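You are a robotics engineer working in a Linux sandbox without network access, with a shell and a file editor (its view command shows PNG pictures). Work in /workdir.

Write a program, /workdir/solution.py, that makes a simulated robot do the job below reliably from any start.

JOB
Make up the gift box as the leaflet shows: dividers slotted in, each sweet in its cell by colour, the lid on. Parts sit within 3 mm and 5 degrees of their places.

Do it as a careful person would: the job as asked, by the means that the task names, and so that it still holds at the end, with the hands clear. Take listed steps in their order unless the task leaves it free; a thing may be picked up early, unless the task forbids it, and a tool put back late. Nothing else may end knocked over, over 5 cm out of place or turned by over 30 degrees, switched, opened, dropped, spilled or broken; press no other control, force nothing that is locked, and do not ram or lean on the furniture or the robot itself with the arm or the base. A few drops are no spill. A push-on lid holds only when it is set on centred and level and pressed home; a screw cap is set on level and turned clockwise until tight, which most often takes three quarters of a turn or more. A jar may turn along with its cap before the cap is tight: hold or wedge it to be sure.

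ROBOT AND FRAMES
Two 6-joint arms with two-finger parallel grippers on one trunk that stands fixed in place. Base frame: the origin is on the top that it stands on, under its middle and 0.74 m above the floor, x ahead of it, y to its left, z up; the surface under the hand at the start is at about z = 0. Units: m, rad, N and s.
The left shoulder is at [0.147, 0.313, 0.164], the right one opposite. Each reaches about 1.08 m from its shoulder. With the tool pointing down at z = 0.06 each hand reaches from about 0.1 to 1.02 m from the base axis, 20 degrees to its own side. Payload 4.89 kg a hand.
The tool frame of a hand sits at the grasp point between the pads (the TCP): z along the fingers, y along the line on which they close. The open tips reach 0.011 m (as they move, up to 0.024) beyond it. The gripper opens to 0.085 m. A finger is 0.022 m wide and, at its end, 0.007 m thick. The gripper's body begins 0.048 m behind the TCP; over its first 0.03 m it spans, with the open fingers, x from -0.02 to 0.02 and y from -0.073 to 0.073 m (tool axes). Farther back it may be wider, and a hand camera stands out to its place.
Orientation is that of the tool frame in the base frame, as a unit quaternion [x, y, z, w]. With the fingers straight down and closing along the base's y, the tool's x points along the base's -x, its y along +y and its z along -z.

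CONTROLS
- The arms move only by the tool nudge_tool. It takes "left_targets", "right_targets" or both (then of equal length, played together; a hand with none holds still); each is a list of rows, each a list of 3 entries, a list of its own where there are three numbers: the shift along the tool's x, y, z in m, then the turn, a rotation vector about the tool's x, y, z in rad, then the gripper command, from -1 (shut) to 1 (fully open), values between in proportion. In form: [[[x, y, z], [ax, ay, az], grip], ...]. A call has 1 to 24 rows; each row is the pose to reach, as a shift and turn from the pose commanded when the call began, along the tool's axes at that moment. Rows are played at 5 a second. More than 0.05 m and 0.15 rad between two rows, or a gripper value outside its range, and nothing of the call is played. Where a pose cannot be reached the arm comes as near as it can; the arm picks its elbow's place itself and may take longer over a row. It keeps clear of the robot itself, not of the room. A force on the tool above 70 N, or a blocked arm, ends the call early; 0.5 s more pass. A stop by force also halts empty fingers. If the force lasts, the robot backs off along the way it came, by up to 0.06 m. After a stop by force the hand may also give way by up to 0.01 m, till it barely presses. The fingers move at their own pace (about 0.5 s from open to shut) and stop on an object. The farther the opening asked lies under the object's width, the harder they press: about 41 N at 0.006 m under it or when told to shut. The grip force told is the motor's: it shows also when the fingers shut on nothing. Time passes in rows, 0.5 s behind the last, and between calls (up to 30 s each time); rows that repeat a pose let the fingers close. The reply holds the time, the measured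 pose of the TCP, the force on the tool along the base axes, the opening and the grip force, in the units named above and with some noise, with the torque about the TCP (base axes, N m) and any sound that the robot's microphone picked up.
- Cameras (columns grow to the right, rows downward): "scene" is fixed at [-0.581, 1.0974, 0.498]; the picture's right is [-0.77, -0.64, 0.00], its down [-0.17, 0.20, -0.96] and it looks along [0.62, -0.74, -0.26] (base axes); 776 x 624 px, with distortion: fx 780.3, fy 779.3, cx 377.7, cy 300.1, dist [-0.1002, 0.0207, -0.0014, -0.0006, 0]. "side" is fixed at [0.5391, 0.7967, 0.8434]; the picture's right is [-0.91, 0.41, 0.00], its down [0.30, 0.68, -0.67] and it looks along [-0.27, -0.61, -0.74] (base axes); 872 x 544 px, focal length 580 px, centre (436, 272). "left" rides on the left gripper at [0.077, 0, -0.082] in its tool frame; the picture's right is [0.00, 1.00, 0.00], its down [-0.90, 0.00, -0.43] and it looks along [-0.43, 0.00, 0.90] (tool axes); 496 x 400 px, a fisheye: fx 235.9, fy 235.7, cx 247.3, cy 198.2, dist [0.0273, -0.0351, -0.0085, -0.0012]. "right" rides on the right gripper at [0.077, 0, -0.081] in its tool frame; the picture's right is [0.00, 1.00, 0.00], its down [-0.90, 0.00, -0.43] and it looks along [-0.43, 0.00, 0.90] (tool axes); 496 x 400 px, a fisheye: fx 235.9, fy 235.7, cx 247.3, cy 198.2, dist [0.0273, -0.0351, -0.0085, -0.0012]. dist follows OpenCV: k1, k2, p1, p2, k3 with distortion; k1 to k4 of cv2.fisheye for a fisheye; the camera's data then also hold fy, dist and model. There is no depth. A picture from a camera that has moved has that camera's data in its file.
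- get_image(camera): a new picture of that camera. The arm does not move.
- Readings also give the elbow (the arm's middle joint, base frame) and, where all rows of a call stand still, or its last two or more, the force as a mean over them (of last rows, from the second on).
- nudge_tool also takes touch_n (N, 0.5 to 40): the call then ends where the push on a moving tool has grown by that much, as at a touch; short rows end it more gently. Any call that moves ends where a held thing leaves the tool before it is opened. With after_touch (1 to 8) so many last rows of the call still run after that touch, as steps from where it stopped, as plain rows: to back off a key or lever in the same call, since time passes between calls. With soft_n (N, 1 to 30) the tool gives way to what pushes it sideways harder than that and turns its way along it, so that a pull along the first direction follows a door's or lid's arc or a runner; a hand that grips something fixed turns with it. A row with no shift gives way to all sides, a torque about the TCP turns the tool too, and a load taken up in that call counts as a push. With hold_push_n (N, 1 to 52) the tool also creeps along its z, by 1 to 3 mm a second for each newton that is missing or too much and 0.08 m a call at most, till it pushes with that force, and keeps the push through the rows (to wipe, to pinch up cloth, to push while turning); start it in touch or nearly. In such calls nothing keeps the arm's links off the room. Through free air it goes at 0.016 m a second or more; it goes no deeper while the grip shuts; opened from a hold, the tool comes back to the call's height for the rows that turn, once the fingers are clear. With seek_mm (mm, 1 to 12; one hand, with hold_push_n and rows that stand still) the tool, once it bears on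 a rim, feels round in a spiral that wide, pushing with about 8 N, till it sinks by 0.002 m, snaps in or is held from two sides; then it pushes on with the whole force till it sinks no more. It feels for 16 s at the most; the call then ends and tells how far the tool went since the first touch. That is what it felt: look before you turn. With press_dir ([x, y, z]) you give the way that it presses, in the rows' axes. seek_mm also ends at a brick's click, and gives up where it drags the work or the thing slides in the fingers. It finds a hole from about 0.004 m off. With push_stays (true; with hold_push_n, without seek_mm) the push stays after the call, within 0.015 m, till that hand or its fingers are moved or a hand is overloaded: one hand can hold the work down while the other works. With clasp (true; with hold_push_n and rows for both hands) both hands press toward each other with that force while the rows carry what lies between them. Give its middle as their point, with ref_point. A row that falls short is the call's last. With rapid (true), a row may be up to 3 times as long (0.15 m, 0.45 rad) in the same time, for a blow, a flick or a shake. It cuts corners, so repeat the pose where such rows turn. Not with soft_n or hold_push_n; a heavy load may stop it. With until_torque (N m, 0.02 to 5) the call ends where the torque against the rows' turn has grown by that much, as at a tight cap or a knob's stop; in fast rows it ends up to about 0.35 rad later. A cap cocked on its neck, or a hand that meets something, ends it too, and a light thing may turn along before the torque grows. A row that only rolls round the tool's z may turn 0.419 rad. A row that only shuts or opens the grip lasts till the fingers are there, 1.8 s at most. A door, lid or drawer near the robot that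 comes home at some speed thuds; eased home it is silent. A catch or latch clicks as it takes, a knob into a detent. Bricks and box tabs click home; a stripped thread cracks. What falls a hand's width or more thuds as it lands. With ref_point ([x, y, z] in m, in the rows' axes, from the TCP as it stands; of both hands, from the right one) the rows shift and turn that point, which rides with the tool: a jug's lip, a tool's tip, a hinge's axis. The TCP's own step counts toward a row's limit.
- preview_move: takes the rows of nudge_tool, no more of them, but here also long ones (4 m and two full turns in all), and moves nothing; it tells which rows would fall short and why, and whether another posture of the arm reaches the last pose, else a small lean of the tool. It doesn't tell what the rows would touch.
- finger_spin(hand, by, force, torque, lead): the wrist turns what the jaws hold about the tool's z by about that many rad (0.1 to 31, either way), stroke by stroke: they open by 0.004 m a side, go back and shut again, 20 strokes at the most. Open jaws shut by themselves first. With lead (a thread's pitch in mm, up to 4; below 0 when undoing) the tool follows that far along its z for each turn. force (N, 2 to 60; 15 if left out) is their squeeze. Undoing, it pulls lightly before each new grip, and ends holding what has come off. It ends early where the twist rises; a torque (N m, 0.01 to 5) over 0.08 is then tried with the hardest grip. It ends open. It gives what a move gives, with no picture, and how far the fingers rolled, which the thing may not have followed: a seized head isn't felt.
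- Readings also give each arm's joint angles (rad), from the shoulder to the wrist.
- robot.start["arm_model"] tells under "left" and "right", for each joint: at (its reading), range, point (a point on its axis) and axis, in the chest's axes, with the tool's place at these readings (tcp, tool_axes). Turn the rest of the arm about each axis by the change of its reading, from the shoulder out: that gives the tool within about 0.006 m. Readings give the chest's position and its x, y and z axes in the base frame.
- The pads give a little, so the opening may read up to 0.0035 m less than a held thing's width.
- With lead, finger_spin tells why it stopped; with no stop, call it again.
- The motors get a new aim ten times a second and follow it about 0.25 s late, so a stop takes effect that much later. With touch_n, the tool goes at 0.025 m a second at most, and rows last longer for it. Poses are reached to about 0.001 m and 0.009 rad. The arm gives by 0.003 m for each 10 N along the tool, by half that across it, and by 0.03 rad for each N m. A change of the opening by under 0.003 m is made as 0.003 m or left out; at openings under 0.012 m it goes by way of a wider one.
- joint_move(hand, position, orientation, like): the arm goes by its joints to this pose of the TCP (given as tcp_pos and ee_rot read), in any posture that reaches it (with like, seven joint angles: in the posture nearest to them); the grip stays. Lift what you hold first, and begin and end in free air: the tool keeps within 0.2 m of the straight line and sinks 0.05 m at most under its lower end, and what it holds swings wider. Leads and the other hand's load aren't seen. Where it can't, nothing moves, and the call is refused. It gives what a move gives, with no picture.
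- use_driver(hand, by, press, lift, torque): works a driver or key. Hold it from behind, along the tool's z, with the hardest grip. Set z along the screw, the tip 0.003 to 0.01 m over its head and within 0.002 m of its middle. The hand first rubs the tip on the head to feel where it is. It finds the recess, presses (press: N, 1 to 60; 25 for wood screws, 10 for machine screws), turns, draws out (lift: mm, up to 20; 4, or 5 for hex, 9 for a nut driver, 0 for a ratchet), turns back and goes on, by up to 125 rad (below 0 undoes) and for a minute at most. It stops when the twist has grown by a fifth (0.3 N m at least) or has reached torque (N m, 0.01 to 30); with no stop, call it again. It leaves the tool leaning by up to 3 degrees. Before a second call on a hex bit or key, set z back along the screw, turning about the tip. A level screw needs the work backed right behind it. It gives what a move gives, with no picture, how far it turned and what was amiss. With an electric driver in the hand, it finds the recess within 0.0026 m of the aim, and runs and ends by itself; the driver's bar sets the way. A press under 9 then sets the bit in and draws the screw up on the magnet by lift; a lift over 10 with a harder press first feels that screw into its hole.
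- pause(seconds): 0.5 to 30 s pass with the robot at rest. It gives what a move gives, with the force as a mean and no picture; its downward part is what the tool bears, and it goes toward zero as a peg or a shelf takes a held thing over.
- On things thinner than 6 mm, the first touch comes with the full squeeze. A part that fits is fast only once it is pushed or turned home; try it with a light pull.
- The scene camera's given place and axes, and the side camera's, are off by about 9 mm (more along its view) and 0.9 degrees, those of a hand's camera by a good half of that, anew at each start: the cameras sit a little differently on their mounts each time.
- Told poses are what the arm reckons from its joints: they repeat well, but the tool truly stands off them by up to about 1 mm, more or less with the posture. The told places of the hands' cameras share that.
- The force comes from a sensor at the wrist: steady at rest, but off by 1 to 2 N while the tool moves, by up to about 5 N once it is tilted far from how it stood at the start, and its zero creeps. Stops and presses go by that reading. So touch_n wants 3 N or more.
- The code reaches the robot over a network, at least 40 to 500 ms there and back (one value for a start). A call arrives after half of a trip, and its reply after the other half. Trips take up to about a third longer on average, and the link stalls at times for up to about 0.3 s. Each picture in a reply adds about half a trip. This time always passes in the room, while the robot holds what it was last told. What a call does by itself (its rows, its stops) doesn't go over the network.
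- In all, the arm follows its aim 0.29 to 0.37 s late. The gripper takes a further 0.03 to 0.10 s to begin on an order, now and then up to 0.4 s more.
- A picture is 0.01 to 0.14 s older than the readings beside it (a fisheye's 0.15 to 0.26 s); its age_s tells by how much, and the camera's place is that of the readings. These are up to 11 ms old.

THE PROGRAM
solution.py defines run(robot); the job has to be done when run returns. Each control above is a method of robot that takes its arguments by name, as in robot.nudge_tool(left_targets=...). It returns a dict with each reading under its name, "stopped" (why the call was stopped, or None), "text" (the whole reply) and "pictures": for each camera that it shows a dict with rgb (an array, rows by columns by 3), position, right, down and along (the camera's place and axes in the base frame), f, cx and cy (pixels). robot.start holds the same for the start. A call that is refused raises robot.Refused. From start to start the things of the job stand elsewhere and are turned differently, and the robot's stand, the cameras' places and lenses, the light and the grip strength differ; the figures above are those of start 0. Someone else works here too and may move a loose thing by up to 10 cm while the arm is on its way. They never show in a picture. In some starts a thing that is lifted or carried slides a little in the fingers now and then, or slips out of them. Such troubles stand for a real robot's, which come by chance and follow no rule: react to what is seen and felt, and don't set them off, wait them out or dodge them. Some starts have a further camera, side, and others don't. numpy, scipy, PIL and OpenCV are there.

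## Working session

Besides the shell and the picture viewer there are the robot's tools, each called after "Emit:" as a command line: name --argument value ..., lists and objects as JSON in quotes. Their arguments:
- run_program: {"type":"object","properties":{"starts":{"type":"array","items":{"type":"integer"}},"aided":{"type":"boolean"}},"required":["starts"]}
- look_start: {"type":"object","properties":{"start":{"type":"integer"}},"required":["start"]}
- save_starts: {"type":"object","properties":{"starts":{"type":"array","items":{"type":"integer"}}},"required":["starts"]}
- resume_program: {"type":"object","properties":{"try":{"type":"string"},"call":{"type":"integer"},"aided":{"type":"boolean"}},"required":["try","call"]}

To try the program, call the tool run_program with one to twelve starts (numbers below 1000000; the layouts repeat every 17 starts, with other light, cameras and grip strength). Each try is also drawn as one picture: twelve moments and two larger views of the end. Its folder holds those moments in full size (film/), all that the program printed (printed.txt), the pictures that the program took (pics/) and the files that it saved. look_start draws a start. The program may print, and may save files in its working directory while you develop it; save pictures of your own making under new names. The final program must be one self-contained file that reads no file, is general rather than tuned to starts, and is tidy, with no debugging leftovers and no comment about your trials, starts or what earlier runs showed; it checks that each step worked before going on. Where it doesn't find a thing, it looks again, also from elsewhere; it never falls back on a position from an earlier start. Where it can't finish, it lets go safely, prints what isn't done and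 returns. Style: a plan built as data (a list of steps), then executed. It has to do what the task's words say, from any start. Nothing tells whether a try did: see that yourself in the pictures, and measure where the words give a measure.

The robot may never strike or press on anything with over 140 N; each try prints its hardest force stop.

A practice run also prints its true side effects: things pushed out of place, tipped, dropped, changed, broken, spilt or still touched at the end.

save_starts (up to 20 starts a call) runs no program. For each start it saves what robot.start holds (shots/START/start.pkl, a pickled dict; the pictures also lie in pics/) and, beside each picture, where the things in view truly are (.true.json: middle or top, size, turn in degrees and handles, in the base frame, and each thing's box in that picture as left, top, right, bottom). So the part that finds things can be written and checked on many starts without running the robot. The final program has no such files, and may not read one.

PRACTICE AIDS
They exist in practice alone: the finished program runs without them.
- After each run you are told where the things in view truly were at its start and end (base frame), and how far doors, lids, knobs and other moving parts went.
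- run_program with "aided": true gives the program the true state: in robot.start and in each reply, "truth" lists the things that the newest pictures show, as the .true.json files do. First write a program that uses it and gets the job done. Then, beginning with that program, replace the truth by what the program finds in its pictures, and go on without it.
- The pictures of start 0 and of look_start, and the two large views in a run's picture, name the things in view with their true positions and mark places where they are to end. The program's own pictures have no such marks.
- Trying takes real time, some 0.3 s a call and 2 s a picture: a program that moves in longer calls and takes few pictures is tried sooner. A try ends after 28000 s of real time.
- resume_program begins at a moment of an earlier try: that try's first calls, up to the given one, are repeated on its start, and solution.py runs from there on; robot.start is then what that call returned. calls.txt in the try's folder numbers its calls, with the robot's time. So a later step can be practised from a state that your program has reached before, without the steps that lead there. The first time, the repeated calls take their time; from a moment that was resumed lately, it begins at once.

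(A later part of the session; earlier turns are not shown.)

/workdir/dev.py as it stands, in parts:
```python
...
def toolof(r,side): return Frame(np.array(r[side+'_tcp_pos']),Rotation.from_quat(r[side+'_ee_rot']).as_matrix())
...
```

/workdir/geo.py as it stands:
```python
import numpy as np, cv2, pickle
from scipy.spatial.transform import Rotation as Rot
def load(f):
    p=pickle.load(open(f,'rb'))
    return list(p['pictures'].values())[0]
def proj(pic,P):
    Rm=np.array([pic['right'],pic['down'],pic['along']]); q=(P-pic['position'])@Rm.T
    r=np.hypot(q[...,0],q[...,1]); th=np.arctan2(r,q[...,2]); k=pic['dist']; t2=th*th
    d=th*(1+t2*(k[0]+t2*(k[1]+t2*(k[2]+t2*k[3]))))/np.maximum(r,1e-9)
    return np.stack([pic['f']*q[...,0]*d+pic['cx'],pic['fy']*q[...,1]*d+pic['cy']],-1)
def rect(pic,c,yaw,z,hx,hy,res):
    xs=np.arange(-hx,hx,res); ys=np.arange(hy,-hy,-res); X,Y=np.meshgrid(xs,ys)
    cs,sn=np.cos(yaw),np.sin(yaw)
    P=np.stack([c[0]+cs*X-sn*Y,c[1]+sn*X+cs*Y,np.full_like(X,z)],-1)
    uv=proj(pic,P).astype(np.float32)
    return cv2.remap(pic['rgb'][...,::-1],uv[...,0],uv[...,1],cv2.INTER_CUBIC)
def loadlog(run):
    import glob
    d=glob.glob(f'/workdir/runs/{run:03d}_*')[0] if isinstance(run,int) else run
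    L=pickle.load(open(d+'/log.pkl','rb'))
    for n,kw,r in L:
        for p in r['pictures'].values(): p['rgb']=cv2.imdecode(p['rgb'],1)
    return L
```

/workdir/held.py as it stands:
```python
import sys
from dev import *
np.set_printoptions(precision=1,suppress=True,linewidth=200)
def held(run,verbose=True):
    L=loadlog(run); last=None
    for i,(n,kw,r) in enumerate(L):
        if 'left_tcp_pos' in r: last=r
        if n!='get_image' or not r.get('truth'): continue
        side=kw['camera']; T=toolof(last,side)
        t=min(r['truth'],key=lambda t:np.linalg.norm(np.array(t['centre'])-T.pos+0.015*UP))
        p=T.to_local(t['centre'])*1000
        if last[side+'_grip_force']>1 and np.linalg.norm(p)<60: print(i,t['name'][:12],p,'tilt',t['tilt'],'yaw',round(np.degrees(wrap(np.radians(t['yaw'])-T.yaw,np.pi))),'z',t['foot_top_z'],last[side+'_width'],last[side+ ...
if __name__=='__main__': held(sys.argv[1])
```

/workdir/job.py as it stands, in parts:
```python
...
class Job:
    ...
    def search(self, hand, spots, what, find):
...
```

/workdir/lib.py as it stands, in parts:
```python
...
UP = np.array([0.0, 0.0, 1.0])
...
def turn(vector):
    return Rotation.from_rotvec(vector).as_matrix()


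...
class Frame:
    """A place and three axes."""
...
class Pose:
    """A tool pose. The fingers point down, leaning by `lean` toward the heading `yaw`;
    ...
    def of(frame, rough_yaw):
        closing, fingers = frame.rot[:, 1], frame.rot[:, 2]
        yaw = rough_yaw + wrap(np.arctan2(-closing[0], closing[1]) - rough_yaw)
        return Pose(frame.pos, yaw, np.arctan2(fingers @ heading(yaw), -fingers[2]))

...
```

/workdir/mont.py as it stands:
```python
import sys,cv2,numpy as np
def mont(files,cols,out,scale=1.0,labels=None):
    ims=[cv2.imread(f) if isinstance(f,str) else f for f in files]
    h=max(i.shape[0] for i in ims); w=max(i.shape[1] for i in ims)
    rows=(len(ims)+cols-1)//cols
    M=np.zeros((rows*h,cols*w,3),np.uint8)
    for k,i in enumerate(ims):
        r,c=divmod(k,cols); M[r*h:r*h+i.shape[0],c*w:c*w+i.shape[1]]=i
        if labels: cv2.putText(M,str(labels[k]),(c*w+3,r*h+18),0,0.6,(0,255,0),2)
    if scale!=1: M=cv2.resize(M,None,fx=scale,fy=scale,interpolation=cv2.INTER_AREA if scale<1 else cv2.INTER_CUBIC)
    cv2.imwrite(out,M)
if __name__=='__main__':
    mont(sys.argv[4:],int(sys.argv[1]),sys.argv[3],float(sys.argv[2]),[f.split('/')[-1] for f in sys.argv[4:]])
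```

View /workdir/v/a.png

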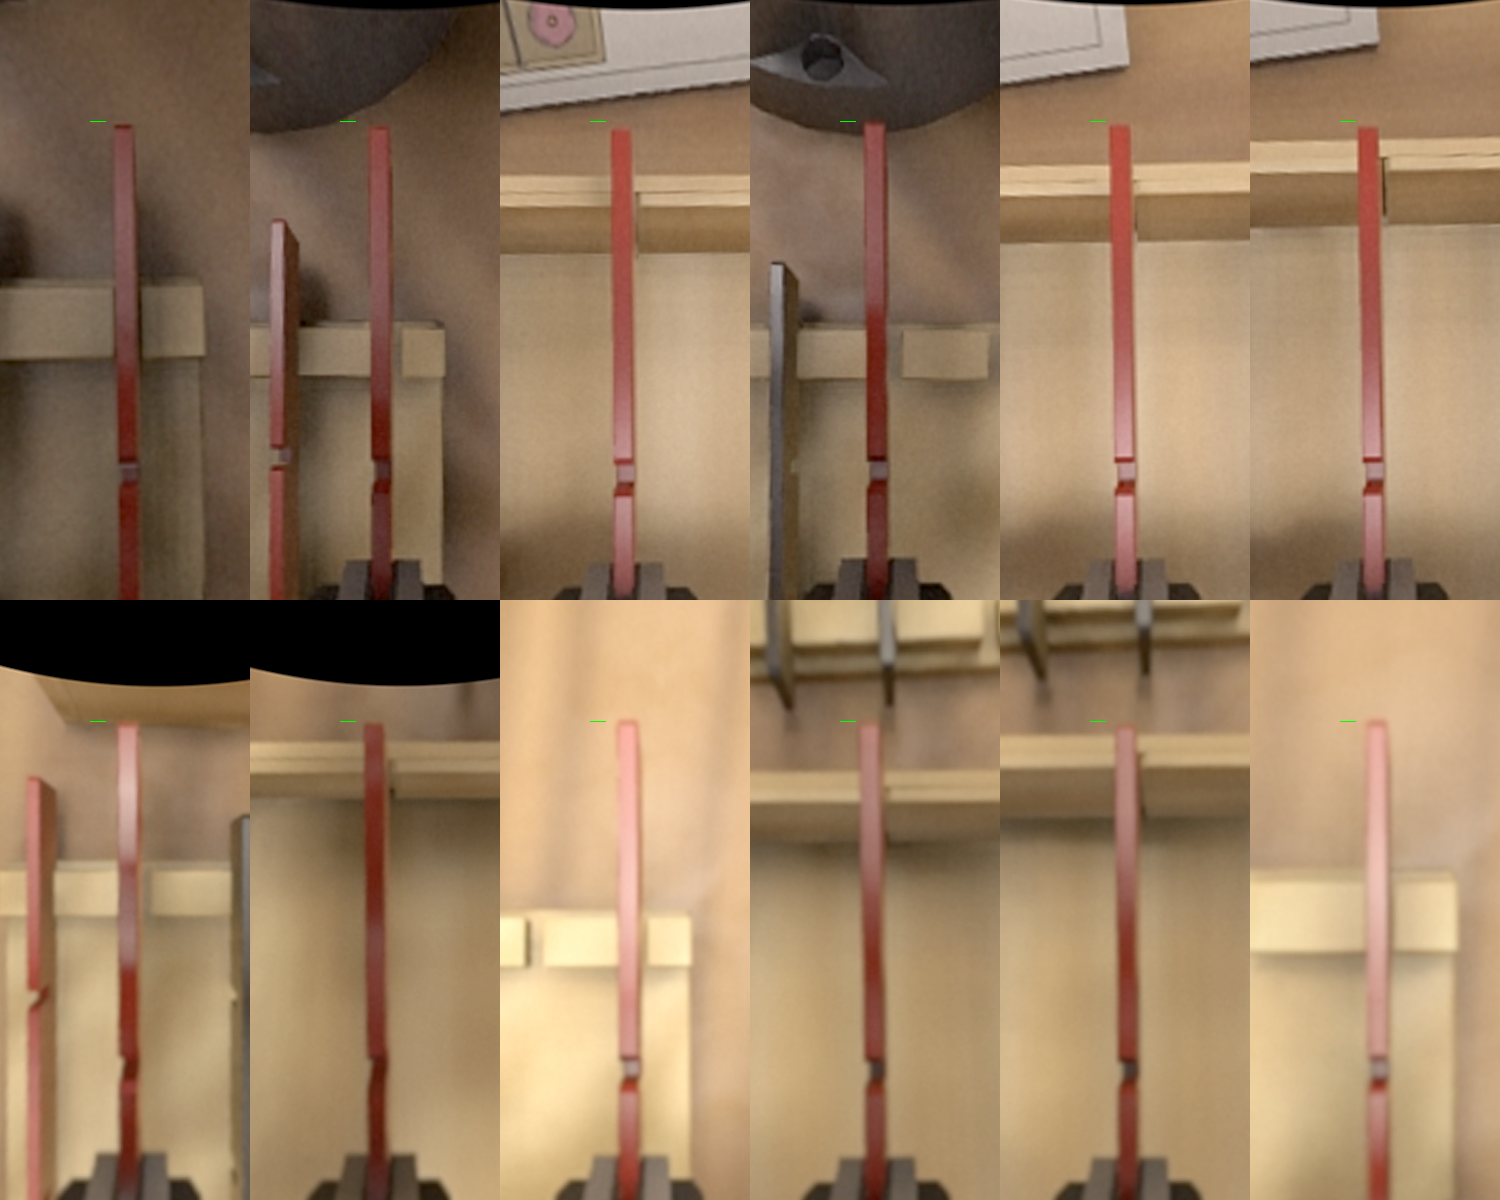

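```bash
cd /workdir && show(){ echo "== $1"; grep -v " sink \| down " runs/014_start$1/notes.txt | grep -B$2 -A1 "$3" | cut -c1-120; }; show 4 7 "left the tool"; show 9 5 "left the tool"; show 10 6 "left the tool"; show 2 4 "TROUBLE"; show 15 5 "left the tool"; show 12 4 TROUBLE; cat > calls.py <<'E'
import sys
from dev import *
np.set_printoptions(precision=1,suppress=True,linewidth=200)
L=loadlog(sys.argv[1]); side=sys.argv[4]
for i in range(int(sys.argv[2]),int(sys.argv[3])+1):
    n,kw,r=L[i]
    if n=='get_image': 
        if r.get('truth'):
            t=min(r['truth'],key=lambda t:np.linalg.norm(np.array(t['centre'])-p/1000+0.02*UP)); print(i,'img',t['name'][:12],t['centre'],t['yaw'],t['tilt'],t['foot_top_z'])
        continue
    if n=='preview_move': print(i,'preview',r['text'][:150]); continue
    p=np.array(r[side+'_tcp_pos'])*1000; P=Pose.of(toolof(r,side),0); rows=kw.get(side+'_targets',[])
    print(i,n[:5],len(rows),'g%.4f'%((rows[-1][2]+1)*0.0425) if rows else '',p,'yaw %.2f lean %.2f'%(P.yaw,P.lean),r[side+'_wrist_force'],r[side+'_width'],r[side+'_grip_force'],(r['stopped'] or '')[:60],r.get('sound',''),[k for k in r if 'sound' in k or 'hear' in k])
E
```

```text
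== 4
15 STEP clear the hands
18 STEP look at the box with the right hand
29 calib 0.933 [0.077,-0.004,-0.074]
29 STEP slot in a long divider
51 grip -0.650 0.035 1.312
54 divider 0.582 71 [1.6,0.3,0.] 0.001
58 divider 0.713 87 [0.6,0.4,0.] -0.001
61 TROUBLE the right hand was stopped: stopped in row 6 (right hand): the held thing left the tool; the commanded pose i
64 STEP slot in a long divider
--
120 home -0.300
123 track 0.988 255 [1.,-0.2,0.] -0.002
123 STEP slot in a long divider
145 grip -0.650 0.035 1.311
148 divider 0.705 86 [2.1,1.2,0.] 0.001
151 divider 0.615 75 [0.6,-0.4,0.] -0.003
155 held 0.865 64 [-0.311,-0.288,-0.] [-0.,0.,0.002]
156 TROUBLE the right hand was stopped: stopped in row 6 (right hand): the held thing left the tool; the commanded pose 
159 STEP slot in a long divider
== 9
53 TROUBLE the long divider is out of reach
53 STEP slot in a long divider
68 grip -0.650 0.035 -0.998
70 divider 0.634 71 [-1.6,0.3,0.] 0.002
72 divider 0.672 82 [1.9,0.1,0.] 0.001
75 TROUBLE the right hand was stopped: stopped in row 6 (right hand): the held thing left the tool; the commanded pose i
78 STEP slot in a long divider
== 10
87 divider 0.580 65 [0.327,0.013,0.] 0.002
91 held 0.852 52 [-0.5,1.,0.] [0.,-0.,0.007]
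95 track 0.955 236 [-0.093,0.181,0.] -0.000
95 held 0.839 52 [0.402,0.004,-0.] [0.,0.,-0.]
97 track 0.944 234 [-0.222,0.021,0.] -0.000
97 held 0.806 50 [0.054,-0.007,-0.] [0.,0.,0.]
113 TROUBLE the right hand was stopped: stopped in row 3 (right hand): the held thing left the tool; the commanded pose 
116 STEP slot in a long divider
== 2
225 STEP put the pink sweet in row 1, cell 1
231 sweet pink 0 [0.5,0.8,0.] 1.274 6
233 sweet pink 0 [-0.459,0.074,0.] 1.303 6
235 hold 0.039 0.700
235 TROUBLE the fingers missed the pink sweet
238 STEP put the pink sweet in row 1, cell 1
--
289 STEP put the purple sweet in row 1, cell 3
292 sweet purple 0 [-0.191,-0.133,0.] 0.927 5
294 sweet purple 0 [0.22,0.241,0.] 0.996 5
296 hold 0.038 0.700
296 TROUBLE the fingers missed the purple sweet
299 STEP put the purple sweet in row 1, cell 3
305 sweet purple -0.300 [0.461,0.409,0.] 1.150 3
307 sweet purple -0.300 [-0.235,0.035,0.] 1.108 3
309 TROUBLE the left hand was stopped: stopped in row 3 (left hand): the held thing left the tool; the commanded pose is
== 15
226 track 0.989 258 [0.023,-0.267,0.] 0.001
226 STEP clear the hands
228 STEP put the pink sweet in row 1, cell 1
234 sweet pink 0 [-0.266,0.458,0.] 1.155 6
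236 sweet pink 0 [0.227,0.215,0.] 1.260 6
238 TROUBLE the left hand was stopped: stopped in row 3 (left hand): the held thing left the tool; the commanded pose is
== 12
313 STEP put the purple sweet in row 1, cell 3
316 sweet purple 0 [-0.7,-0.1,0.] 1.060 4
318 sweet purple 0 [-0.235,0.401,0.] 1.030 4
320 hold 0.039 0.100
320 TROUBLE the fingers missed the purple sweet
323 STEP put the purple sweet in row 1, cell 3
--
420 STEP put the white sweet in row 2, cell 3
423 sweet white 0 [-0.5,0.7,0.] 1.088 3
425 sweet white 0 [0.159,0.147,0.] 1.139 2
427 hold 0.039 0.500
427 TROUBLE the fingers missed the white sweet
430 STEP put the white sweet in row 2, cell 3
439 TROUBLE the white sweet is not where it was seen
442 STEP put the white sweet in row 2, cell 3
```

```bash
cd /workdir && for a in "4 58 64 right" "4 151 159 right" "9 72 78 right" "10 108 116 right" "2 233 238 left" "2 307 310 left" "15 236 239 left" "12 318 323 left"; do set -- $a; echo == $1; python3 calls.py runs/014_start$1 $2 $3 $4 | cut -c1-170; done
```

```text
== 4
== 4
== 9
== 10
108 nudge 3 g0.0000 [291.7  -5.   72. ] yaw -3.03 lean -0.27 [-1.4, -0.2, 2.1] 0.0039 17.8   []
109 nudge 3 g0.0000 [291.6  -4.9  70.7] yaw -3.03 lean -0.27 [-2.2, -0.4, 2.4] 0.0039 17.9   []
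110 nudge 3 g0.0000 [291.6  -4.8  69.5] yaw -3.03 lean -0.26 [-1.7, 0.5, 0.2] 0.0039 18.0   []
111 nudge 3 g0.0000 [292.2  -5.6  65.7] yaw -3.03 lean -0.26 [-1.7, 0.8, 0.8] 0.0039 17.5   []
112 nudge 3 g0.0000 [292.3  -5.5  62.8] yaw -3.03 lean -0.26 [-0.6, 0.3, 0.2] 0.0039 17.5   []
113 nudge 3 g0.0000 [292.5  -5.6  58.7] yaw -3.03 lean -0.26 [-1.2, 0.3, 0.3] 0.0 17.4 stopped in row 3 (right hand): the held thing left the tool;  []
114 img long divider [0.293, -0.006, 0.018] 7.0 0 [0.006, 0.03]
115 nudge 12 g0.0000 [292.2  -5.  160.1] yaw -3.03 lean -0.26 [-1.1, -1.0, -0.3] 0.0 17.0   []
116 img wooden gift  [0.289, 0.025, 0.023] -173.0 0 [0.0, 0.046]
== 2
== 2
== 15
237 nudge 9 g0.0530 [362.8 329.1  33.8] yaw 0.14 lean -0.01 [0.9, 0.1, 0.4] 0.053 0.1   []
238 nudge 3 g0.0380 [362.8 329.   34.1] yaw 0.14 lean 0.00 [0.9, 0.4, 0.7] 0.0394 3.3 stopped in row 3 (left hand): the held thing left the tool;   []
== 12Traceback (most recent call last):
  File "/workdir/calls.py", line 9, in <module>
    t=min(r['truth'],key=lambda t:np.linalg.norm(np.array(t['centre'])-p/1000+0.02*UP)); print(i,'img',t['name'][:12],t['centre'],t['yaw'],t['tilt'],t['foot_top_z'])
  File "/workdir/calls.py", line 9, in <lambda>
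    t=min(r['truth'],key=lambda t:np.linalg.norm(np.array(t['centre'])-p/1000+0.02*UP)); print(i,'img',t['name'][:12],t['centre'],t['yaw'],t['tilt'],t['foot_top_z'])
                                                                       ^
NameError: name 'p' is not defined. Did you mean: 'np'?
Traceback (most recent call last):
  File "/workdir/calls.py", line 9, in <module>
    t=min(r['truth'],key=lambda t:np.linalg.norm(np.array(t['centre'])-p/1000+0.02*UP)); print(i,'img',t['name'][:12],t['centre'],t['yaw'],t['tilt'],t['foot_top_z'])
  File "/workdir/calls.py", line 9, in <lambda>
    t=min(r['truth'],key=lambda t:np.linalg.norm(np.array(t['centre'])-p/1000+0.02*UP)); print(i,'img',t['name'][:12],t['centre'],t['yaw'],t['tilt'],t['foot_top_z'])
                                                                       ^
NameError: name 'p' is not defined. Did you mean: 'np'?
Traceback (most recent call last):
  File "/workdir/calls.py", line 9, in <module>
    t=min(r['truth'],key=lambda t:np.linalg.norm(np.array(t['centre'])-p/1000+0.02*UP)); print(i,'img',t['name'][:12],t['centre'],t['yaw'],t['tilt'],t['foot_top_z'])
  File "/workdir/calls.py", line 9, in <lambda>
    t=min(r['truth'],key=lambda t:np.linalg.norm(np.array(t['centre'])-p/1000+0.02*UP)); print(i,'img',t['name'][:12],t['centre'],t['yaw'],t['tilt'],t['foot_top_z'])
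                                                                       ^
NameError: name 'p' is not defined. Did you mean: 'np'?
Traceback (most recent call last):
  File "/workdir/calls.py", line 9, in <module>
    t=min(r['truth'],key=lambda t:np.linalg.norm(np.array(t['centre'])-p/1000+0.02*UP)); print(i,'img',t['name'][:12],t['centre'],t['yaw'],t['tilt'],t['foot_top_z'])
  File "/workdir/calls.py", line 9, in <lambda>
    t=min(r['truth'],key=lambda t:np.linalg.norm(np.array(t['centre'])-p/1000+0.02*UP)); print(i,'img',t['name'][:12],t['centre'],t['yaw'],t['tilt'],t['foot_top_z'])
                                                                       ^
NameError: name 'p' is not defined. Did you mean: 'np'?
Traceback (most recent call last):
  File "/workdir/calls.py", line 9, in <module>
    t=min(r['truth'],key=lambda t:np.linalg.norm(np.array(t['centre'])-p/1000+0.02*UP)); print(i,'img',t['name'][:12],t['centre'],t['yaw'],t['tilt'],t['foot_top_z'])
  File "/workdir/calls.py", line 9, in <lambda>
    t=min(r['truth'],key=lambda t:np.linalg.norm(np.array(t['centre'])-p/1000+0.02*UP)); print(i,'img',t['name'][:12],t['centre'],t['yaw'],t['tilt'],t['foot_top_z'])
                                                                       ^
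NameError: name 'p' is not defined. Did you mean: 'np'?
Traceback (most recent call last):
  File "/workdir/calls.py", line 9, in <module>
    t=min(r['truth'],key=lambda t:np.linalg.norm(np.array(t['centre'])-p/1000+0.02*UP)); print(i,'img',t['name'][:12],t['centre'],t['yaw'],t['tilt'],t['foot_top_z'])
  File "/workdir/calls.py", line 9, in <lambda>
    t=min(r['truth'],key=lambda t:np.linalg.norm(np.array(t['centre'])-p/1000+0.02*UP)); print(i,'img',t['name'][:12],t['centre'],t['yaw'],t['tilt'],t['foot_top_z'])
                                                                       ^
NameError: name 'p' is not defined. Did you mean: 'np'?
```

```bash
cd /workdir && sed -i 's/^L=loadlog(sys.argv\[1\]); side=sys.argv\[4\]/L=loadlog(sys.argv[1]); side=sys.argv[4]; p=[np.array(r[side+"_tcp_pos"])*1000 for n,kw,r in L[:int(sys.argv[2])+1] if side+"_tcp_pos" in r][-1]/' calls.py; for a in "4 58 64 right" "4 151 159 right" "9 72 78 right" "2 233 238 left" "2 307 310 left" "12 318 323 left"; do set -- $a; echo == $1; python3 calls.py runs/014_start$1 $2 $3 $4 2>&1 | cut -c1-150; done; python3 - <<'E'
from geo import *
import glob
for d in sorted(glob.glob('runs/014*')):
    L=loadlog(d); print(d,[ (s,max(r.get(s+'_grip_force',0) for n,kw,r in L)) for s in ('left','right')])
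E
```

```text
== 4
58 img long divider [0.193, -0.391, 0.02] -105.0 0 [0.008, 0.032]
59 nudge 7 g0.0240 [ 202.7 -356.3   38.2] yaw 1.31 lean -0.65 [-0.2, 0.2, -1.0] 0.0244 0.0   []
60 nudge 3 g0.0000 [ 202.6 -356.2   38.2] yaw 1.32 lean -0.65 [-0.6, 0.5, -1.7] 0.004 34.9   []
61 nudge 6 g0.0000 [ 202.3 -358.1   87.2] yaw 1.31 lean -0.65 [-0.5, 0.6, -2.2] 0.0 31.8 stopped in row 6 (right hand): the held thing left the tool; 
62 img long divider [0.194, -0.391, 0.02] -105.0 0 [0.008, 0.032]
63 nudge 9 g0.0000 [ 201.8 -357.9  160.3] yaw 1.31 lean -0.65 [0.3, 0.9, -2.1] 0.0 30.9   []
64 img long divider [0.194, -0.391, 0.02] -105.0 0 [0.008, 0.032]
== 4
151 img long divider [0.193, -0.391, 0.02] -105.0 0 [0.008, 0.032]
152 nudge 7 g0.0240 [ 202.9 -356.6   37.6] yaw 1.30 lean -0.65 [-0.1, 0.3, -1.7] 0.024 0.0   []
153 nudge 3 g0.0000 [ 202.8 -356.6   37.6] yaw 1.31 lean -0.65 [-0.5, 0.3, -1.9] 0.004 34.8   []
154 nudge 7 g0.0000 [ 203.3 -358.4   87.5] yaw 1.32 lean -0.65 [-0.2, 0.7, -2.0] 0.004 35.5   []
155 img long divider [0.194, -0.393, 0.07] -105.0 0 [0.058, 0.082]
156 nudge 7 g0.0000 [ 314.4 -255.1   87.5] yaw 1.30 lean -0.66 [-0.5, 0.8, -1.5] 0.0 31.1 stopped in row 6 (right hand): the held thing left the tool;
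157 img long divider [0.247, -0.338, 0.019] -105.0 90 [0.017, 0.021]
158 nudge 9 g0.0000 [ 314.5 -254.6  159.6] yaw 1.30 lean -0.66 [0.1, 0.7, -2.0] 0.0 31.1   []
159 img long divider [0.247, -0.338, 0.019] -105.0 90 [0.017, 0.021]
== 9
72 img long divider [0.239, -0.353, 0.02] -57.0 0 [0.008, 0.032]
73 nudge 7 g0.0240 [ 259.7 -382.9   37.5] yaw -1.00 lean -0.65 [2.2, 0.8, 0.5] 0.024 0.1   []
74 nudge 3 g0.0000 [ 259.7 -382.9   37.4] yaw -1.00 lean -0.65 [2.0, 0.9, 0.7] 0.004 19.7   []
75 nudge 7 g0.0000 [ 257.7 -382.9   83.1] yaw -1.00 lean -0.65 [2.4, 0.9, -0.1] 0.0 17.5 stopped in row 6 (right hand): the held thing left the tool; 
76 img long divider [0.24, -0.353, 0.02] -57.0 0 [0.008, 0.032]
77 nudge 9 g0.0000 [ 257.5 -382.6  160.2] yaw -1.00 lean -0.65 [2.3, 0.7, 0.1] 0.0 17.2   []
78 img long divider [0.24, -0.353, 0.02] -57.0 0 [0.008, 0.032]
== 2
233 img pink mochi s [0.392, 0.344, 0.02] -90.0 0 [0.004, 0.035]
234 nudge 9 g0.0530 [393.4 344.2  34.1] yaw 0.18 lean 0.00 [-0.2, 0.1, 0.8] 0.0533 0.0   []
235 nudge 3 g0.0380 [393.3 344.2  34.2] yaw 0.18 lean 0.00 [-0.6, -0.3, 0.9] 0.0392 0.7   []
236 img pink mochi s [0.392, 0.344, 0.02] -90.0 0 [0.004, 0.035]
237 nudge 14 g0.0380 [393.  344.5 160.1] yaw 0.18 lean 0.00 [-1.2, 0.0, -0.8] 0.0392 0.8   []
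238 img pink mochi s [0.392, 0.344, 0.146] -90.0 0 [0.13, 0.161]
== 2
307 img purple mochi [0.244, 0.271, 0.02] -16.0 0 [0.004, 0.035]
308 nudge 9 g0.0530 [248.5 268.1  33. ] yaw -0.68 lean -0.30 [0.3, -1.3, 1.6] 0.0533 0.1   []
309 nudge 3 g0.0380 [248.5 268.   33.2] yaw -0.68 lean -0.30 [-0.3, -0.8, 2.2] 0.0396 1.6 stopped in row 3 (left hand): the held thing left the tool; 
310 img purple mochi [0.244, 0.271, 0.02] -16.0 0 [0.004, 0.035]
== 12
318 img purple mochi [0.337, 0.142, 0.02] 142.0 0 [0.004, 0.035]
319 nudge 9 g0.0530 [336.6 140.7  34.2] yaw -0.44 lean 0.00 [0.1, 0.9, 0.2] 0.0536 0.1   []
320 nudge 3 g0.0380 [336.6 140.7  34.2] yaw -0.44 lean 0.00 [0.1, 1.0, 0.1] 0.0389 0.1   []
321 img purple mochi [0.337, 0.141, 0.02] 142.0 0 [0.004, 0.035]
322 nudge 14 g0.0380 [336.3 141.2 160.2] yaw -0.44 lean 0.00 [0.2, 0.4, -0.4] 0.0389 0.0   []
323 img purple mochi [0.335, 0.144, 0.02] 147.0 0 [0.004, 0.035]
runs/014_start0 [('left', 6.0), ('right', 41.8)]
runs/014_start1 [('left', 0.2), ('right', 36.1)]
runs/014_start10 [('left', 0.2), ('right', 18.2)]
runs/014_start11 [('left', 3.1), ('right', 18.3)]
runs/014_start12 [('left', 3.4), ('right', 22.4)]
runs/014_start15 [('left', 3.3), ('right', 35.9)]
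runs/014_start2 [('left', 3.4), ('right', 20.3)]
runs/014_start3 [('left', 5.7), ('right', 41.6)]
runs/014_start4 [('left', 0.2), ('right', 35.9)]
runs/014_start7 [('left', 0.2), ('right', 38.1)]
runs/014_start8 [('left', 0.2), ('right', 32.2)]
runs/014_start9 [('left', 0.3), ('right', 19.7)]
```

```bash
cd /workdir && for s in 0 3 12 11; do echo == $s; python3 held.py runs/014_start$s | awk '{$1=$1};1' | grep -v "tilt 0 \|tilt 180 " | cut -c1-90; grep "standing\|placed\|hold" runs/014_start$s/notes.txt | awk '{printf "%s %s %s | ", $2=="hold"?"\n":"", $3, $4}'; echo; done; for s in 0 3 12; do grep -A200 "STEP put the lid" runs/014_start$s/notes.txt | cut -c1-100 | tail -32; done | head -100
```

```text
== 0
44 long divider [ 0.8 0.5 20. ] tilt 1 yaw 0 z [0.057, 0.082] 0.004 36.9
91 long divider [-0. -0.1 19.7] tilt 1 yaw 0 z [0.057, 0.082] 0.004 36.6
356 yellow mochi [-0.7 -0.9 15.6] tilt 1 yaw 12 z [0.058, 0.09] 0.0387 1.8

 0.039 1.400 |  [0.8,0.,37.] 0.035 |  pink [0.7,-0.3,37.] | 
 0.040 6.000 |  [-0.1,0.3,37.] 0.036 |  green [0.1,-0.1,37.] | 
 0.040 3.700 |  [-0.2,-0.4,37.] 0.036 |  purple [0.3,-0.4,37.] | 
 0.040 4.200 |  [-0.3,0.4,37.] 0.036 |  white [-0.1,0.3,37.] | 
 0.039 2.100 |  [-0.2,-0.7,37.] 0.036 |  yellow [-0.4,-0.4,37.] | 
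 0.040 4.400 |  [-0.4,0.6,37.] 0.035 |  white [-1.,0.5,37.] | 
 0.039 2.600 |  [-0.8,-0.8,37.] 0.036 |  purple [-0.3,-0.7,37.] | 
 0.040 4.900 | 
 0.039 2.000 |  [-0.7,-0.5,37.] 0.035 |  green [-1.2,-0.5,37.] | 
 0.040 4.900 |  [0.4,-0.1,37.] 0.037 |  pink [-0.2,-0.3,37.] | 
== 3
64 long divider [16.4 0.5 38.7] tilt 4 yaw 0 z [0.047, 0.086] 0.0039 37.1
67 long divider [16.4 0.3 37.9] tilt 2 yaw 0 z [0.045, 0.075] 0.0039 37.4
277 pink mochi s [-0.6 -0.1 14.5] tilt 1 yaw 90 z [0.057, 0.089] 0.04 3.2
327 purple mochi [-0.1 0.1 14. ] tilt 1 yaw -33 z [0.059, 0.09] 0.0395 5.0
426 white mochi [-0.5 0.3 14.9] tilt 1 yaw 20 z [0.057, 0.088] 0.0393 2.3
522 pink mochi s [-0.1 -0. 14.8] tilt 1 yaw 12 z [0.057, 0.088] 0.0387 1.7
567 clear lid [-1.1 -0.2 20.1] tilt 1 yaw 0 z [0.057, 0.09] 0.014 40.6

 0.040 3.600 |  [0.9,-0.5,37.] 0.036 |  pink [1.3,-0.5,37.] | 
 0.039 1.200 |  [0.2,0.4,37.] 0.035 |  green [0.7,0.2,37.] | 
 0.040 5.100 |  [-1.1,0.1,37.] 0.036 |  purple [-0.6,0.4,37.] | 
 0.039 1.700 |  [0.1,-0.1,37.] 0.035 |  white [0.3,-0.3,37.] | 
 0.038 0.900 | 
 0.039 1.400 |  [-0.1,0.4,37.] 0.036 |  yellow [0.5,0.6,37.] | 
 0.039 2.900 |  [-0.1,-0.3,37.] 0.036 |  white [0.,-0.8,37.] | 
 0.040 5.600 |  [-0.7,-0.6,37.] 0.036 |  purple [-0.7,-0.7,37.] | 
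 0.040 3.900 | 
 0.040 5.200 |  [0.9,-0.4,37.] 0.036 |  green [0.5,-0.8,37.] | 
 0.039 2.300 |  [0.4,-0.3,37.] 0.036 |  pink [0.2,-0.4,37.] | 
== 12
165 short divide [-0.6 -0.2 20.9] tilt 179 yaw 0 z [0.057, 0.082] 0.004 18.7
406 yellow mochi [-1.7 0.2 14.7] tilt 1 yaw 88 z [0.057, 0.089] 0.0399 3.4

 0.039 0.900 |  [0.5,0.1,37.] 0.035 |  pink [0.6,-0.,37.] | 
 0.039 1.400 |  [-0.3,0.1,37.] 0.035 |  green [-0.2,-0.1,37.] | 
 0.039 0.100 | 
 0.040 2.600 |  [0.7,-0.3,37.] 0.035 |  purple [0.1,0.1,37.] | 
 0.040 2.100 |  [0.7,-0.,37.] 0.036 |  white [0.5,-0.3,37.] | 
 0.039 1.300 | 
 0.040 2.600 |  [0.,-0.5,37.] 0.036 |  yellow [0.1,-0.7,37.] | 
 0.039 0.500 | 
 0.039 1.600 |  [0.1,-0.9,37.] 0.035 |  white [-0.7,-1.,37.] | 
 0.040 2.400 |  [0.2,-0.7,37.] 0.036 |  purple [0.5,-1.1,37.] | 
 0.039 2.400 |  [0.7,-0.3,37.] 0.036 |  green [0.5,-0.2,37.] | 
 0.040 2.400 |  [-0.9,0.2,37.] 0.036 |  pink [-0.6,-0.,37.] | 
== 11
55 long divider [-4.1 0.3 18.5] tilt 1 yaw 0 z [0.058, 0.083] 0.0038 17.2
329 white mochi [ 0. 0.5 14. ] tilt 1 yaw -55 z [0.057, 0.088] 0.0397 2.7

 0.039 1.400 |  [0.1,-0.8,37.] 0.036 |  pink [0.,-0.5,37.] | 
 0.040 2.600 |  [-0.5,-0.2,37.] 0.036 |  green [-0.6,-0.3,37.] | 
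 0.039 1.200 |  [0.1,-0.1,37.] 0.036 |  purple [0.2,-0.,37.] | 
 0.040 3.000 |  [-0.2,0.2,37.] 0.036 |  white [-0.5,0.7,37.] | 
498 STEP put the lid on
501 track 1.000 255 [0.5,0.1,0.] -0.000
506 lid 0.928 295 [1.6,0.8,0.] 0.001
508 lid 0.878 260 [0.125,0.223,0.] 0.000
512 held 0.721 176 [-0.447,0.008,-0.084] [-0.002,-0.002,0.006]
516 track 0.688 143 [-1.,0.1,0.] 0.002
518 track 0.738 189 [-0.304,0.018,0.] 0.001
520 held 0.852 208 [0.15,-0.1,-0.01] [0.002,-0.,0.002]
522 sink [347.4,49.4,83.7] 0.000 [-0.19,0.13,0.01]
523 sink [347.4,49.4,83.1] -0.130 [-0.23,0.15,0.]
524 sink [347.2,49.3,81.5] -0.230 [-0.15,0.12,0.02]
525 sink [347.2,49.6,81.1] -0.380 [-0.17,0.09,0.02]
526 sink [347.2,49.3,79.9] -0.110 [-0.16,0.11,0.02]
527 sink [347.2,49.6,79.] -0.150 [-0.14,0.09,0.02]
528 sink [347.3,49.5,77.6] 0.260 [-0.23,0.06,-0.03]
529 sink [347.3,49.5,77.1] 0.350 [-0.2,-0.04,-0.01]
530 sink [347.2,49.4,75.5] 0.250 [-0.19,0.11,0.]
531 sink [347.2,49.4,75.2] 0.820 [-0.14,0.,0.]
532 sink [347.2,49.6,75.] 3.570 [0.08,-0.15,0.02]
533 sink [347.4,49.9,74.9] 4.380 [0.02,-0.21,0.02]
534 sink [347.4,49.7,74.9] 7.520 [-0.33,0.26,-0.03]
535 press -0.193 [-0.3,-0.1,8.5] [-0.09,0.15,-0.12]
536 press -0.193 [1.6,1.5,10.3] [-0.3,0.6,0.1]
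537 press -0.193 [-1.1,-1.1,13.5] [0.08,-0.27,-0.06]
538 press -0.193 [0.7,0.5,15.3] [-0.28,0.11,0.04]
539 press -0.293 [0.2,-0.1,17.8] [-0.28,0.23,0.06]
543 lid on 0.812 [0.1,-0.,38.9] [-0.003,-0.002,0.005]
543 STEP clear the hands
541 track 1.000 261 [0.7,1.3,0.] -0.007
546 lid 0.978 312 [-0.6,-0.7,0.] 0.001
549 lid 0.040 12 [-3.,1.2,0.] 0.013
549 TROUBLE the lid is not where it was seen
552 STEP put the lid on
555 track 1.000 264 [0.077,0.005,0.] 0.000
560 lid 0.994 314 [-0.8,-1.1,0.] -0.000
563 lid 1.000 295 [-0.095,0.123,0.] 0.001
567 held 0.842 208 [-0.006,0.064,0.094] [0.003,-0.004,-0.]
572 track 0.898 185 [-0.013,-0.288,0.] -0.000
574 track 0.643 166 [-0.074,-0.205,0.] 0.000
576 held 0.806 199 [0.069,0.026,0.021] [0.,0.,0.]
578 sink [334.4,-122.8,85.] 0.000 [0.08,0.01,0.01]
579 sink [334.2,-122.8,84.4] 0.000 [0.09,-0.01,0.]
580 sink [334.2,-122.7,83.3] 0.180 [0.09,-0.07,0.01]
581 sink [334.1,-122.8,82.2] 0.030 [0.12,-0.04,0.01]
582 sink [334.3,-122.8,80.7] -0.020 [0.06,0.,0.02]
583 sink [334.2,-122.7,80.2] -0.260 [0.06,-0.04,0.01]
584 sink [334.4,-122.9,79.2] -0.170 [0.06,0.,0.01]
585 sink [334.2,-122.7,78.3] -0.060 [0.06,-0.04,0.]
586 sink [334.1,-122.6,77.3] -0.240 [0.16,0.04,0.01]
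587 sink [334.6,-123.,76.3] 1.020 [-0.08,-0.26,0.02]
588 sink [334.6,-123.,76.2] 1.690 [-0.08,-0.24,0.03]
589 sink [334.7,-123.,76.] 4.550 [-0.24,-0.31,-0.05]
590 sink [334.8,-123.,76.] 7.840 [-0.09,-0.26,-0.04]
591 press -0.087 [-2.2,-1.6,9.6] [-0.05,-0.29,0.17]
592 press -0.187 [-2.9,-2.1,12.4] [-0.39,-0.08,-0.18]
593 press -0.187 [-3.5,-2.7,15.2] [0.41,-0.08,0.16]
594 press 0.013 [-4.2,-3.2,17.9] [-0.31,0.05,-0.15]
595 press 0.013 [-4.8,-3.6,20.8] [0.04,-0.07,0.17]
599 lid on 0.910 [-0.1,0.1,39.2] [0.001,-0.001,0.001]
599 STEP clear the hands
546 STEP put the lid on
548 track 1.000 259 [0.416,0.493,0.] 0.001
553 lid 0.972 316 [-0.9,0.3,0.] -0.000
555 lid 0.970 289 [0.102,0.171,0.] -0.000
559 held 0.774 192 [-0.119,-0.351,0.263] [0.001,-0.001,0.005]
563 track 0.707 183 [-1.,-0.3,0.] -0.001
565 track 0.727 189 [0.063,-0.05,0.] 0.000
567 held 0.766 190 [0.059,0.09,0.008] [-0.002,0.001,0.001]
569 sink [349.,-126.,84.7] 0.000 [0.01,-0.03,0.05]
570 sink [349.1,-126.1,82.9] -0.100 [0.04,-0.02,0.04]
571 sink [349.1,-126.1,82.4] 0.020 [0.05,-0.05,0.05]
572 sink [349.7,-125.9,81.6] 0.010 [0.02,-0.07,0.04]
573 sink [349.6,-125.7,80.5] -0.120 [0.01,-0.08,0.05]
574 sink [349.5,-125.7,79.5] -0.020 [-0.02,-0.05,0.04]
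575 sink [349.4,-126.,78.5] 0.560 [-0.03,-0.06,0.04]
576 sink [349.6,-126.1,77.6] 0.510 [0.,-0.06,0.04]
577 sink [349.4,-126.1,76.5] 0.360 [-0.03,-0.12,0.04]
578 sink [349.6,-126.,75.8] 0.870 [-0.1,0.,0.11]
579 sink [349.7,-126.,75.8] 4.900 [-0.06,-0.08,0.06]
580 sink [349.8,-126.,75.8] 7.940 [-0.06,-0.07,0.07]
581 press 0.171 [-1.8,-0.6,9.1] [0.01,-0.16,0.]
582 press 0.071 [-2.4,-1.,11.6] [-0.05,-0.18,0.02]
583 press 0.071 [-3.1,-1.4,14.4] [-0.11,0.23,0.09]
584 press 0.071 [-3.,-1.2,14.8] [-0.02,-0.15,0.03]
585 press 0.071 [-3.9,-1.8,17.6] [0.01,-0.12,-0.01]
589 lid on 0.902 [0.2,0.2,38.6] [-0.005,0.003,-0.001]
589 STEP clear the hands
```

```bash
cd /workdir && python3 - <<'E'
from dev import *
import re
for s,lo,hi in ((7,0,200),(9,29,54),(10,28,90),(1,28,36)):
    L=loadlog(f'runs/014_start{s}'); last=None; print('==',s); c=0
    for i,(n,kw,r) in enumerate(L):
        if 'left_tcp_pos' in r: last=r
        if n=='preview_move' and 'right_targets' in kw and lo<=i<=hi and 'short' in r['text'] and c<19:
            T=toolof(last,'right'); rows=kw['right_targets']; m=re.search(r'row ([\d, ]+) \(row (\d+): ([^;]*); short by ([\d.]+) m and ([\d.]+)',r['text'])
            P=lambda row:Pose.of(T@Frame(np.array(row[0]),turn(row[1])),0)
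            p=P(rows[-1]); q=P(rows[int(m.group(2))-1]); c+=1
            print(i,f'{p.pos.round(2)} y{p.yaw:.2f} l{p.lean:.2f} n{len(rows)} rows {m.group(1)} first {q.pos.round(2)}',m.group(3)[-22:],m.group(4),m.group(5),'OTHER' if 'another' in r['text'] or 'joint_move' in r['text'] else '')
print(L[0][2]['arm_model']['right'])
E
```

```text
== 7
35 [ 0.18 -0.33  0.09] y-1.06 l0.00 n6 rows 4, 5, 6 first [ 0.18 -0.33  0.09]  meet the robot's body 0.049 0.0 
36 [ 0.18 -0.33  0.09] y2.08 l0.00 n7 rows 5, 6, 7 first [ 0.18 -0.33  0.09]  meet the robot's body 0.049 0.0 
37 [ 0.18 -0.33  0.09] y-1.06 l-0.26 n6 rows 4, 5, 6 first [ 0.18 -0.33  0.09]  meet the robot's body 0.072 0.0 
38 [ 0.18 -0.33  0.09] y2.08 l-0.26 n7 rows 5, 6, 7 first [ 0.18 -0.33  0.09]  meet the robot's body 0.02 0.0 
39 [ 0.18 -0.33  0.09] y-1.06 l0.26 n7 rows 5, 6, 7 first [ 0.18 -0.33  0.09]  meet the robot's body 0.02 0.0 
40 [ 0.18 -0.33  0.09] y2.08 l0.26 n8 rows 6, 7, 8 first [ 0.18 -0.33  0.09]  meet the robot's body 0.072 0.0 
41 [ 0.18 -0.34  0.09] y-1.06 l-0.26 n6 rows 4, 5, 6 first [ 0.19 -0.34  0.09]  meet the robot's body 0.071 0.0 
42 [ 0.17 -0.32  0.09] y2.08 l-0.26 n7 rows 5, 6, 7 first [ 0.18 -0.32  0.09]  meet the robot's body 0.014 0.0 
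43 [ 0.18 -0.34  0.09] y-1.06 l-0.50 n6 rows 4, 5, 6 first [ 0.18 -0.33  0.09]  meet the robot's body 0.085 0.0 
44 [ 0.18 -0.33  0.09] y2.08 l-0.50 n7 rows 5, 6, 7 first [ 0.18 -0.33  0.09]  meet the robot's body 0.007 0.0 
45 [ 0.19 -0.36  0.09] y-1.06 l-0.26 n6 rows 4, 5, 6 first [ 0.2  -0.36  0.09]  meet the robot's body 0.067 0.0 
46 [ 0.16 -0.31  0.09] y2.08 l-0.26 n7 rows 5, 6, 7 first [ 0.17 -0.3   0.09]  meet the robot's body 0.011 0.0 
47 [ 0.19 -0.36  0.09] y-1.06 l-0.50 n6 rows 4, 5, 6 first [ 0.2  -0.36  0.09]  meet the robot's body 0.08 0.0 
48 [ 0.16 -0.31  0.09] y2.08 l-0.50 n7 rows 6 first [ 0.16 -0.31  0.04]  meet the robot's body 0.037 0.0 OTHER
49 [ 0.2  -0.36  0.09] y-1.06 l-0.65 n6 rows 4, 5, 6 first [ 0.2  -0.36  0.09]  meet the robot's body 0.082 0.0 
50 [ 0.16 -0.3   0.09] y2.08 l-0.65 n8 rows 7, 8 first [ 0.16 -0.3   0.04]  meet the robot's body 0.019 0.0 OTHER
51 [ 0.2  -0.36  0.09] y-1.06 l-0.78 n6 rows 4, 5, 6 first [ 0.2  -0.36  0.09]  meet the robot's body 0.081 0.0 
52 [ 0.16 -0.3   0.09] y2.08 l-0.78 n8 rows 7, 8 first [ 0.16 -0.3   0.04]  meet the robot's body 0.015 0.0 OTHER
53 [ 0.21 -0.32  0.09] y-1.06 l-0.00 n6 rows 4, 5, 6 first [ 0.21 -0.31  0.09]  meet the robot's body 0.015 0.0 
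== 9
36 [ 0.21 -0.37  0.09] y-1.00 l0.00 n6 rows 4, 5, 6 first [ 0.21 -0.37  0.09]  meet the robot's body 0.049 0.0 
37 [ 0.21 -0.37  0.09] y2.15 l-0.00 n8 rows 6, 7, 8 first [ 0.21 -0.37  0.09]  meet the robot's body 0.04 0.0 
38 [ 0.21 -0.37  0.09] y-1.00 l-0.26 n6 rows 4, 5, 6 first [ 0.21 -0.37  0.09]  meet the robot's body 0.054 0.0 
39 [ 0.21 -0.37  0.09] y2.15 l-0.26 n7 rows 5, 6, 7 first [ 0.21 -0.37  0.09]  meet the robot's body 0.05 0.0 
40 [ 0.21 -0.37  0.09] y-1.00 l0.26 n6 rows 4, 5, 6 first [ 0.21 -0.37  0.09]  meet the robot's body 0.05 0.0 
41 [ 0.21 -0.37  0.09] y2.15 l0.26 n8 rows 6, 7, 8 first [ 0.21 -0.37  0.09]  meet the robot's body 0.046 0.0 
42 [ 0.21 -0.38  0.09] y-1.00 l-0.26 n6 rows 4, 5, 6 first [ 0.21 -0.38  0.09]  meet the robot's body 0.054 0.0 
43 [ 0.2  -0.37  0.09] y2.15 l-0.26 n7 rows 5, 6, 7 first [ 0.21 -0.36  0.09]  meet the robot's body 0.047 0.0 
44 [ 0.21 -0.38  0.09] y-1.00 l-0.50 n6 rows 4, 5, 6 first [ 0.21 -0.37  0.09]  meet the robot's body 0.049 0.0 
45 [ 0.2  -0.37  0.09] y2.15 l-0.50 n7 rows 5, 6, 7 first [ 0.21 -0.37  0.09]  meet the robot's body 0.06 0.0 
46 [ 0.22 -0.4   0.09] y-1.00 l-0.26 n6 rows 4, 5, 6 first [ 0.23 -0.4   0.09]  meet the robot's body 0.054 0.0 
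47 [ 0.19 -0.35  0.09] y2.15 l-0.26 n7 rows 5, 6, 7 first [ 0.19 -0.35  0.09]  meet the robot's body 0.04 0.0 
48 [ 0.22 -0.4   0.09] y-1.00 l-0.50 n6 rows 4, 5, 6 first [ 0.23 -0.4   0.09]  meet the robot's body 0.042 0.0 
49 [ 0.19 -0.35  0.09] y2.15 l-0.50 n7 rows 5, 6, 7 first [ 0.19 -0.35  0.09]  meet the robot's body 0.046 0.0 
50 [ 0.23 -0.4   0.09] y-1.00 l-0.65 n6 rows 4, 5, 6 first [ 0.23 -0.4   0.09]  meet the robot's body 0.014 0.0 
51 [ 0.19 -0.34  0.09] y2.15 l-0.65 n8 rows 6, 7, 8 first [ 0.19 -0.34  0.09]  meet the robot's body 0.037 0.0 
52 [ 0.23 -0.4   0.09] y-1.00 l-0.78 n6 rows 5 first [ 0.23 -0.4   0.04]  meet the robot's body 0.029 0.0 OTHER
53 [ 0.19 -0.34  0.09] y2.15 l-0.78 n8 rows 6, 7, 8 first [ 0.19 -0.34  0.09]  meet the robot's body 0.026 0.0 
54 [ 0.24 -0.36  0.09] y-1.00 l-0.00 n6 rows 4, 5, 6 first [ 0.24 -0.35  0.09]  meet the robot's body 0.014 0.0 
== 10
81 [ 0.18 -0.22  0.09] y1.27 l0.00 n6 rows 5 first [ 0.18 -0.22  0.04]  meet the robot's body 0.004 0.0 OTHER
82 [ 0.18 -0.22  0.09] y-1.87 l0.00 n7 rows 6 first [ 0.18 -0.22  0.04]  meet the robot's body 0.004 0.0 OTHER
== 1
35 [ 0.15 -0.22  0.09] y0.94 l-0.00 n6 rows 5 first [ 0.15 -0.22  0.04]  meet the robot's body 0.016 0.0 OTHER
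36 [ 0.15 -0.22  0.09] y-2.20 l0.00 n8 rows 7 first [ 0.15 -0.22  0.04]  meet the robot's body 0.016 0.0 OTHER
{'at': [0.59778, 0.24208, 0.0, 1.42436, 1.66696, 1.57027, 0.5969], 'range': [[-2.96706, 2.96706], [-1.65806, 1.95477], [0.0, 0.0], [0.03491, 2.86234], [-1.15192, 4.76475], [-2.96706, 2.96706], [-3.05433, 3.05433]], 'point': [[0.06, -0.42, 0.0], [-0.0177, -0.3059, 0.0], [-0.0177, -0.3059, 0.0], [0.1403, -0.3569, 0.4126], [0.4628, -0.1373, 0.3752], [0.3913, -0.0323, 0.3752], [0.474, 0.0241, 0.2752]], 'axis': [[0.0, 0.0, 1.0], [-0.5628, 0.8266, 0.0], [0.0, 0.0, 0.0], [-0.5628, 0.8266, 0.0], [0.5628, -0.8266, 0.0], [-0.8266, -0.5628, -0.0005], [0.0001, 0.0007, -1.0]], 'slides': [False, False, False, False, False, False, False], 'tcp': [0.474, 0.0242, 0.1332], 'tool_axes': [[-1.0, -0.0008, -0.0001], [-0.0008, 1.0, 0.0007], [0.0001, 0.0007, -1.0]]}
```

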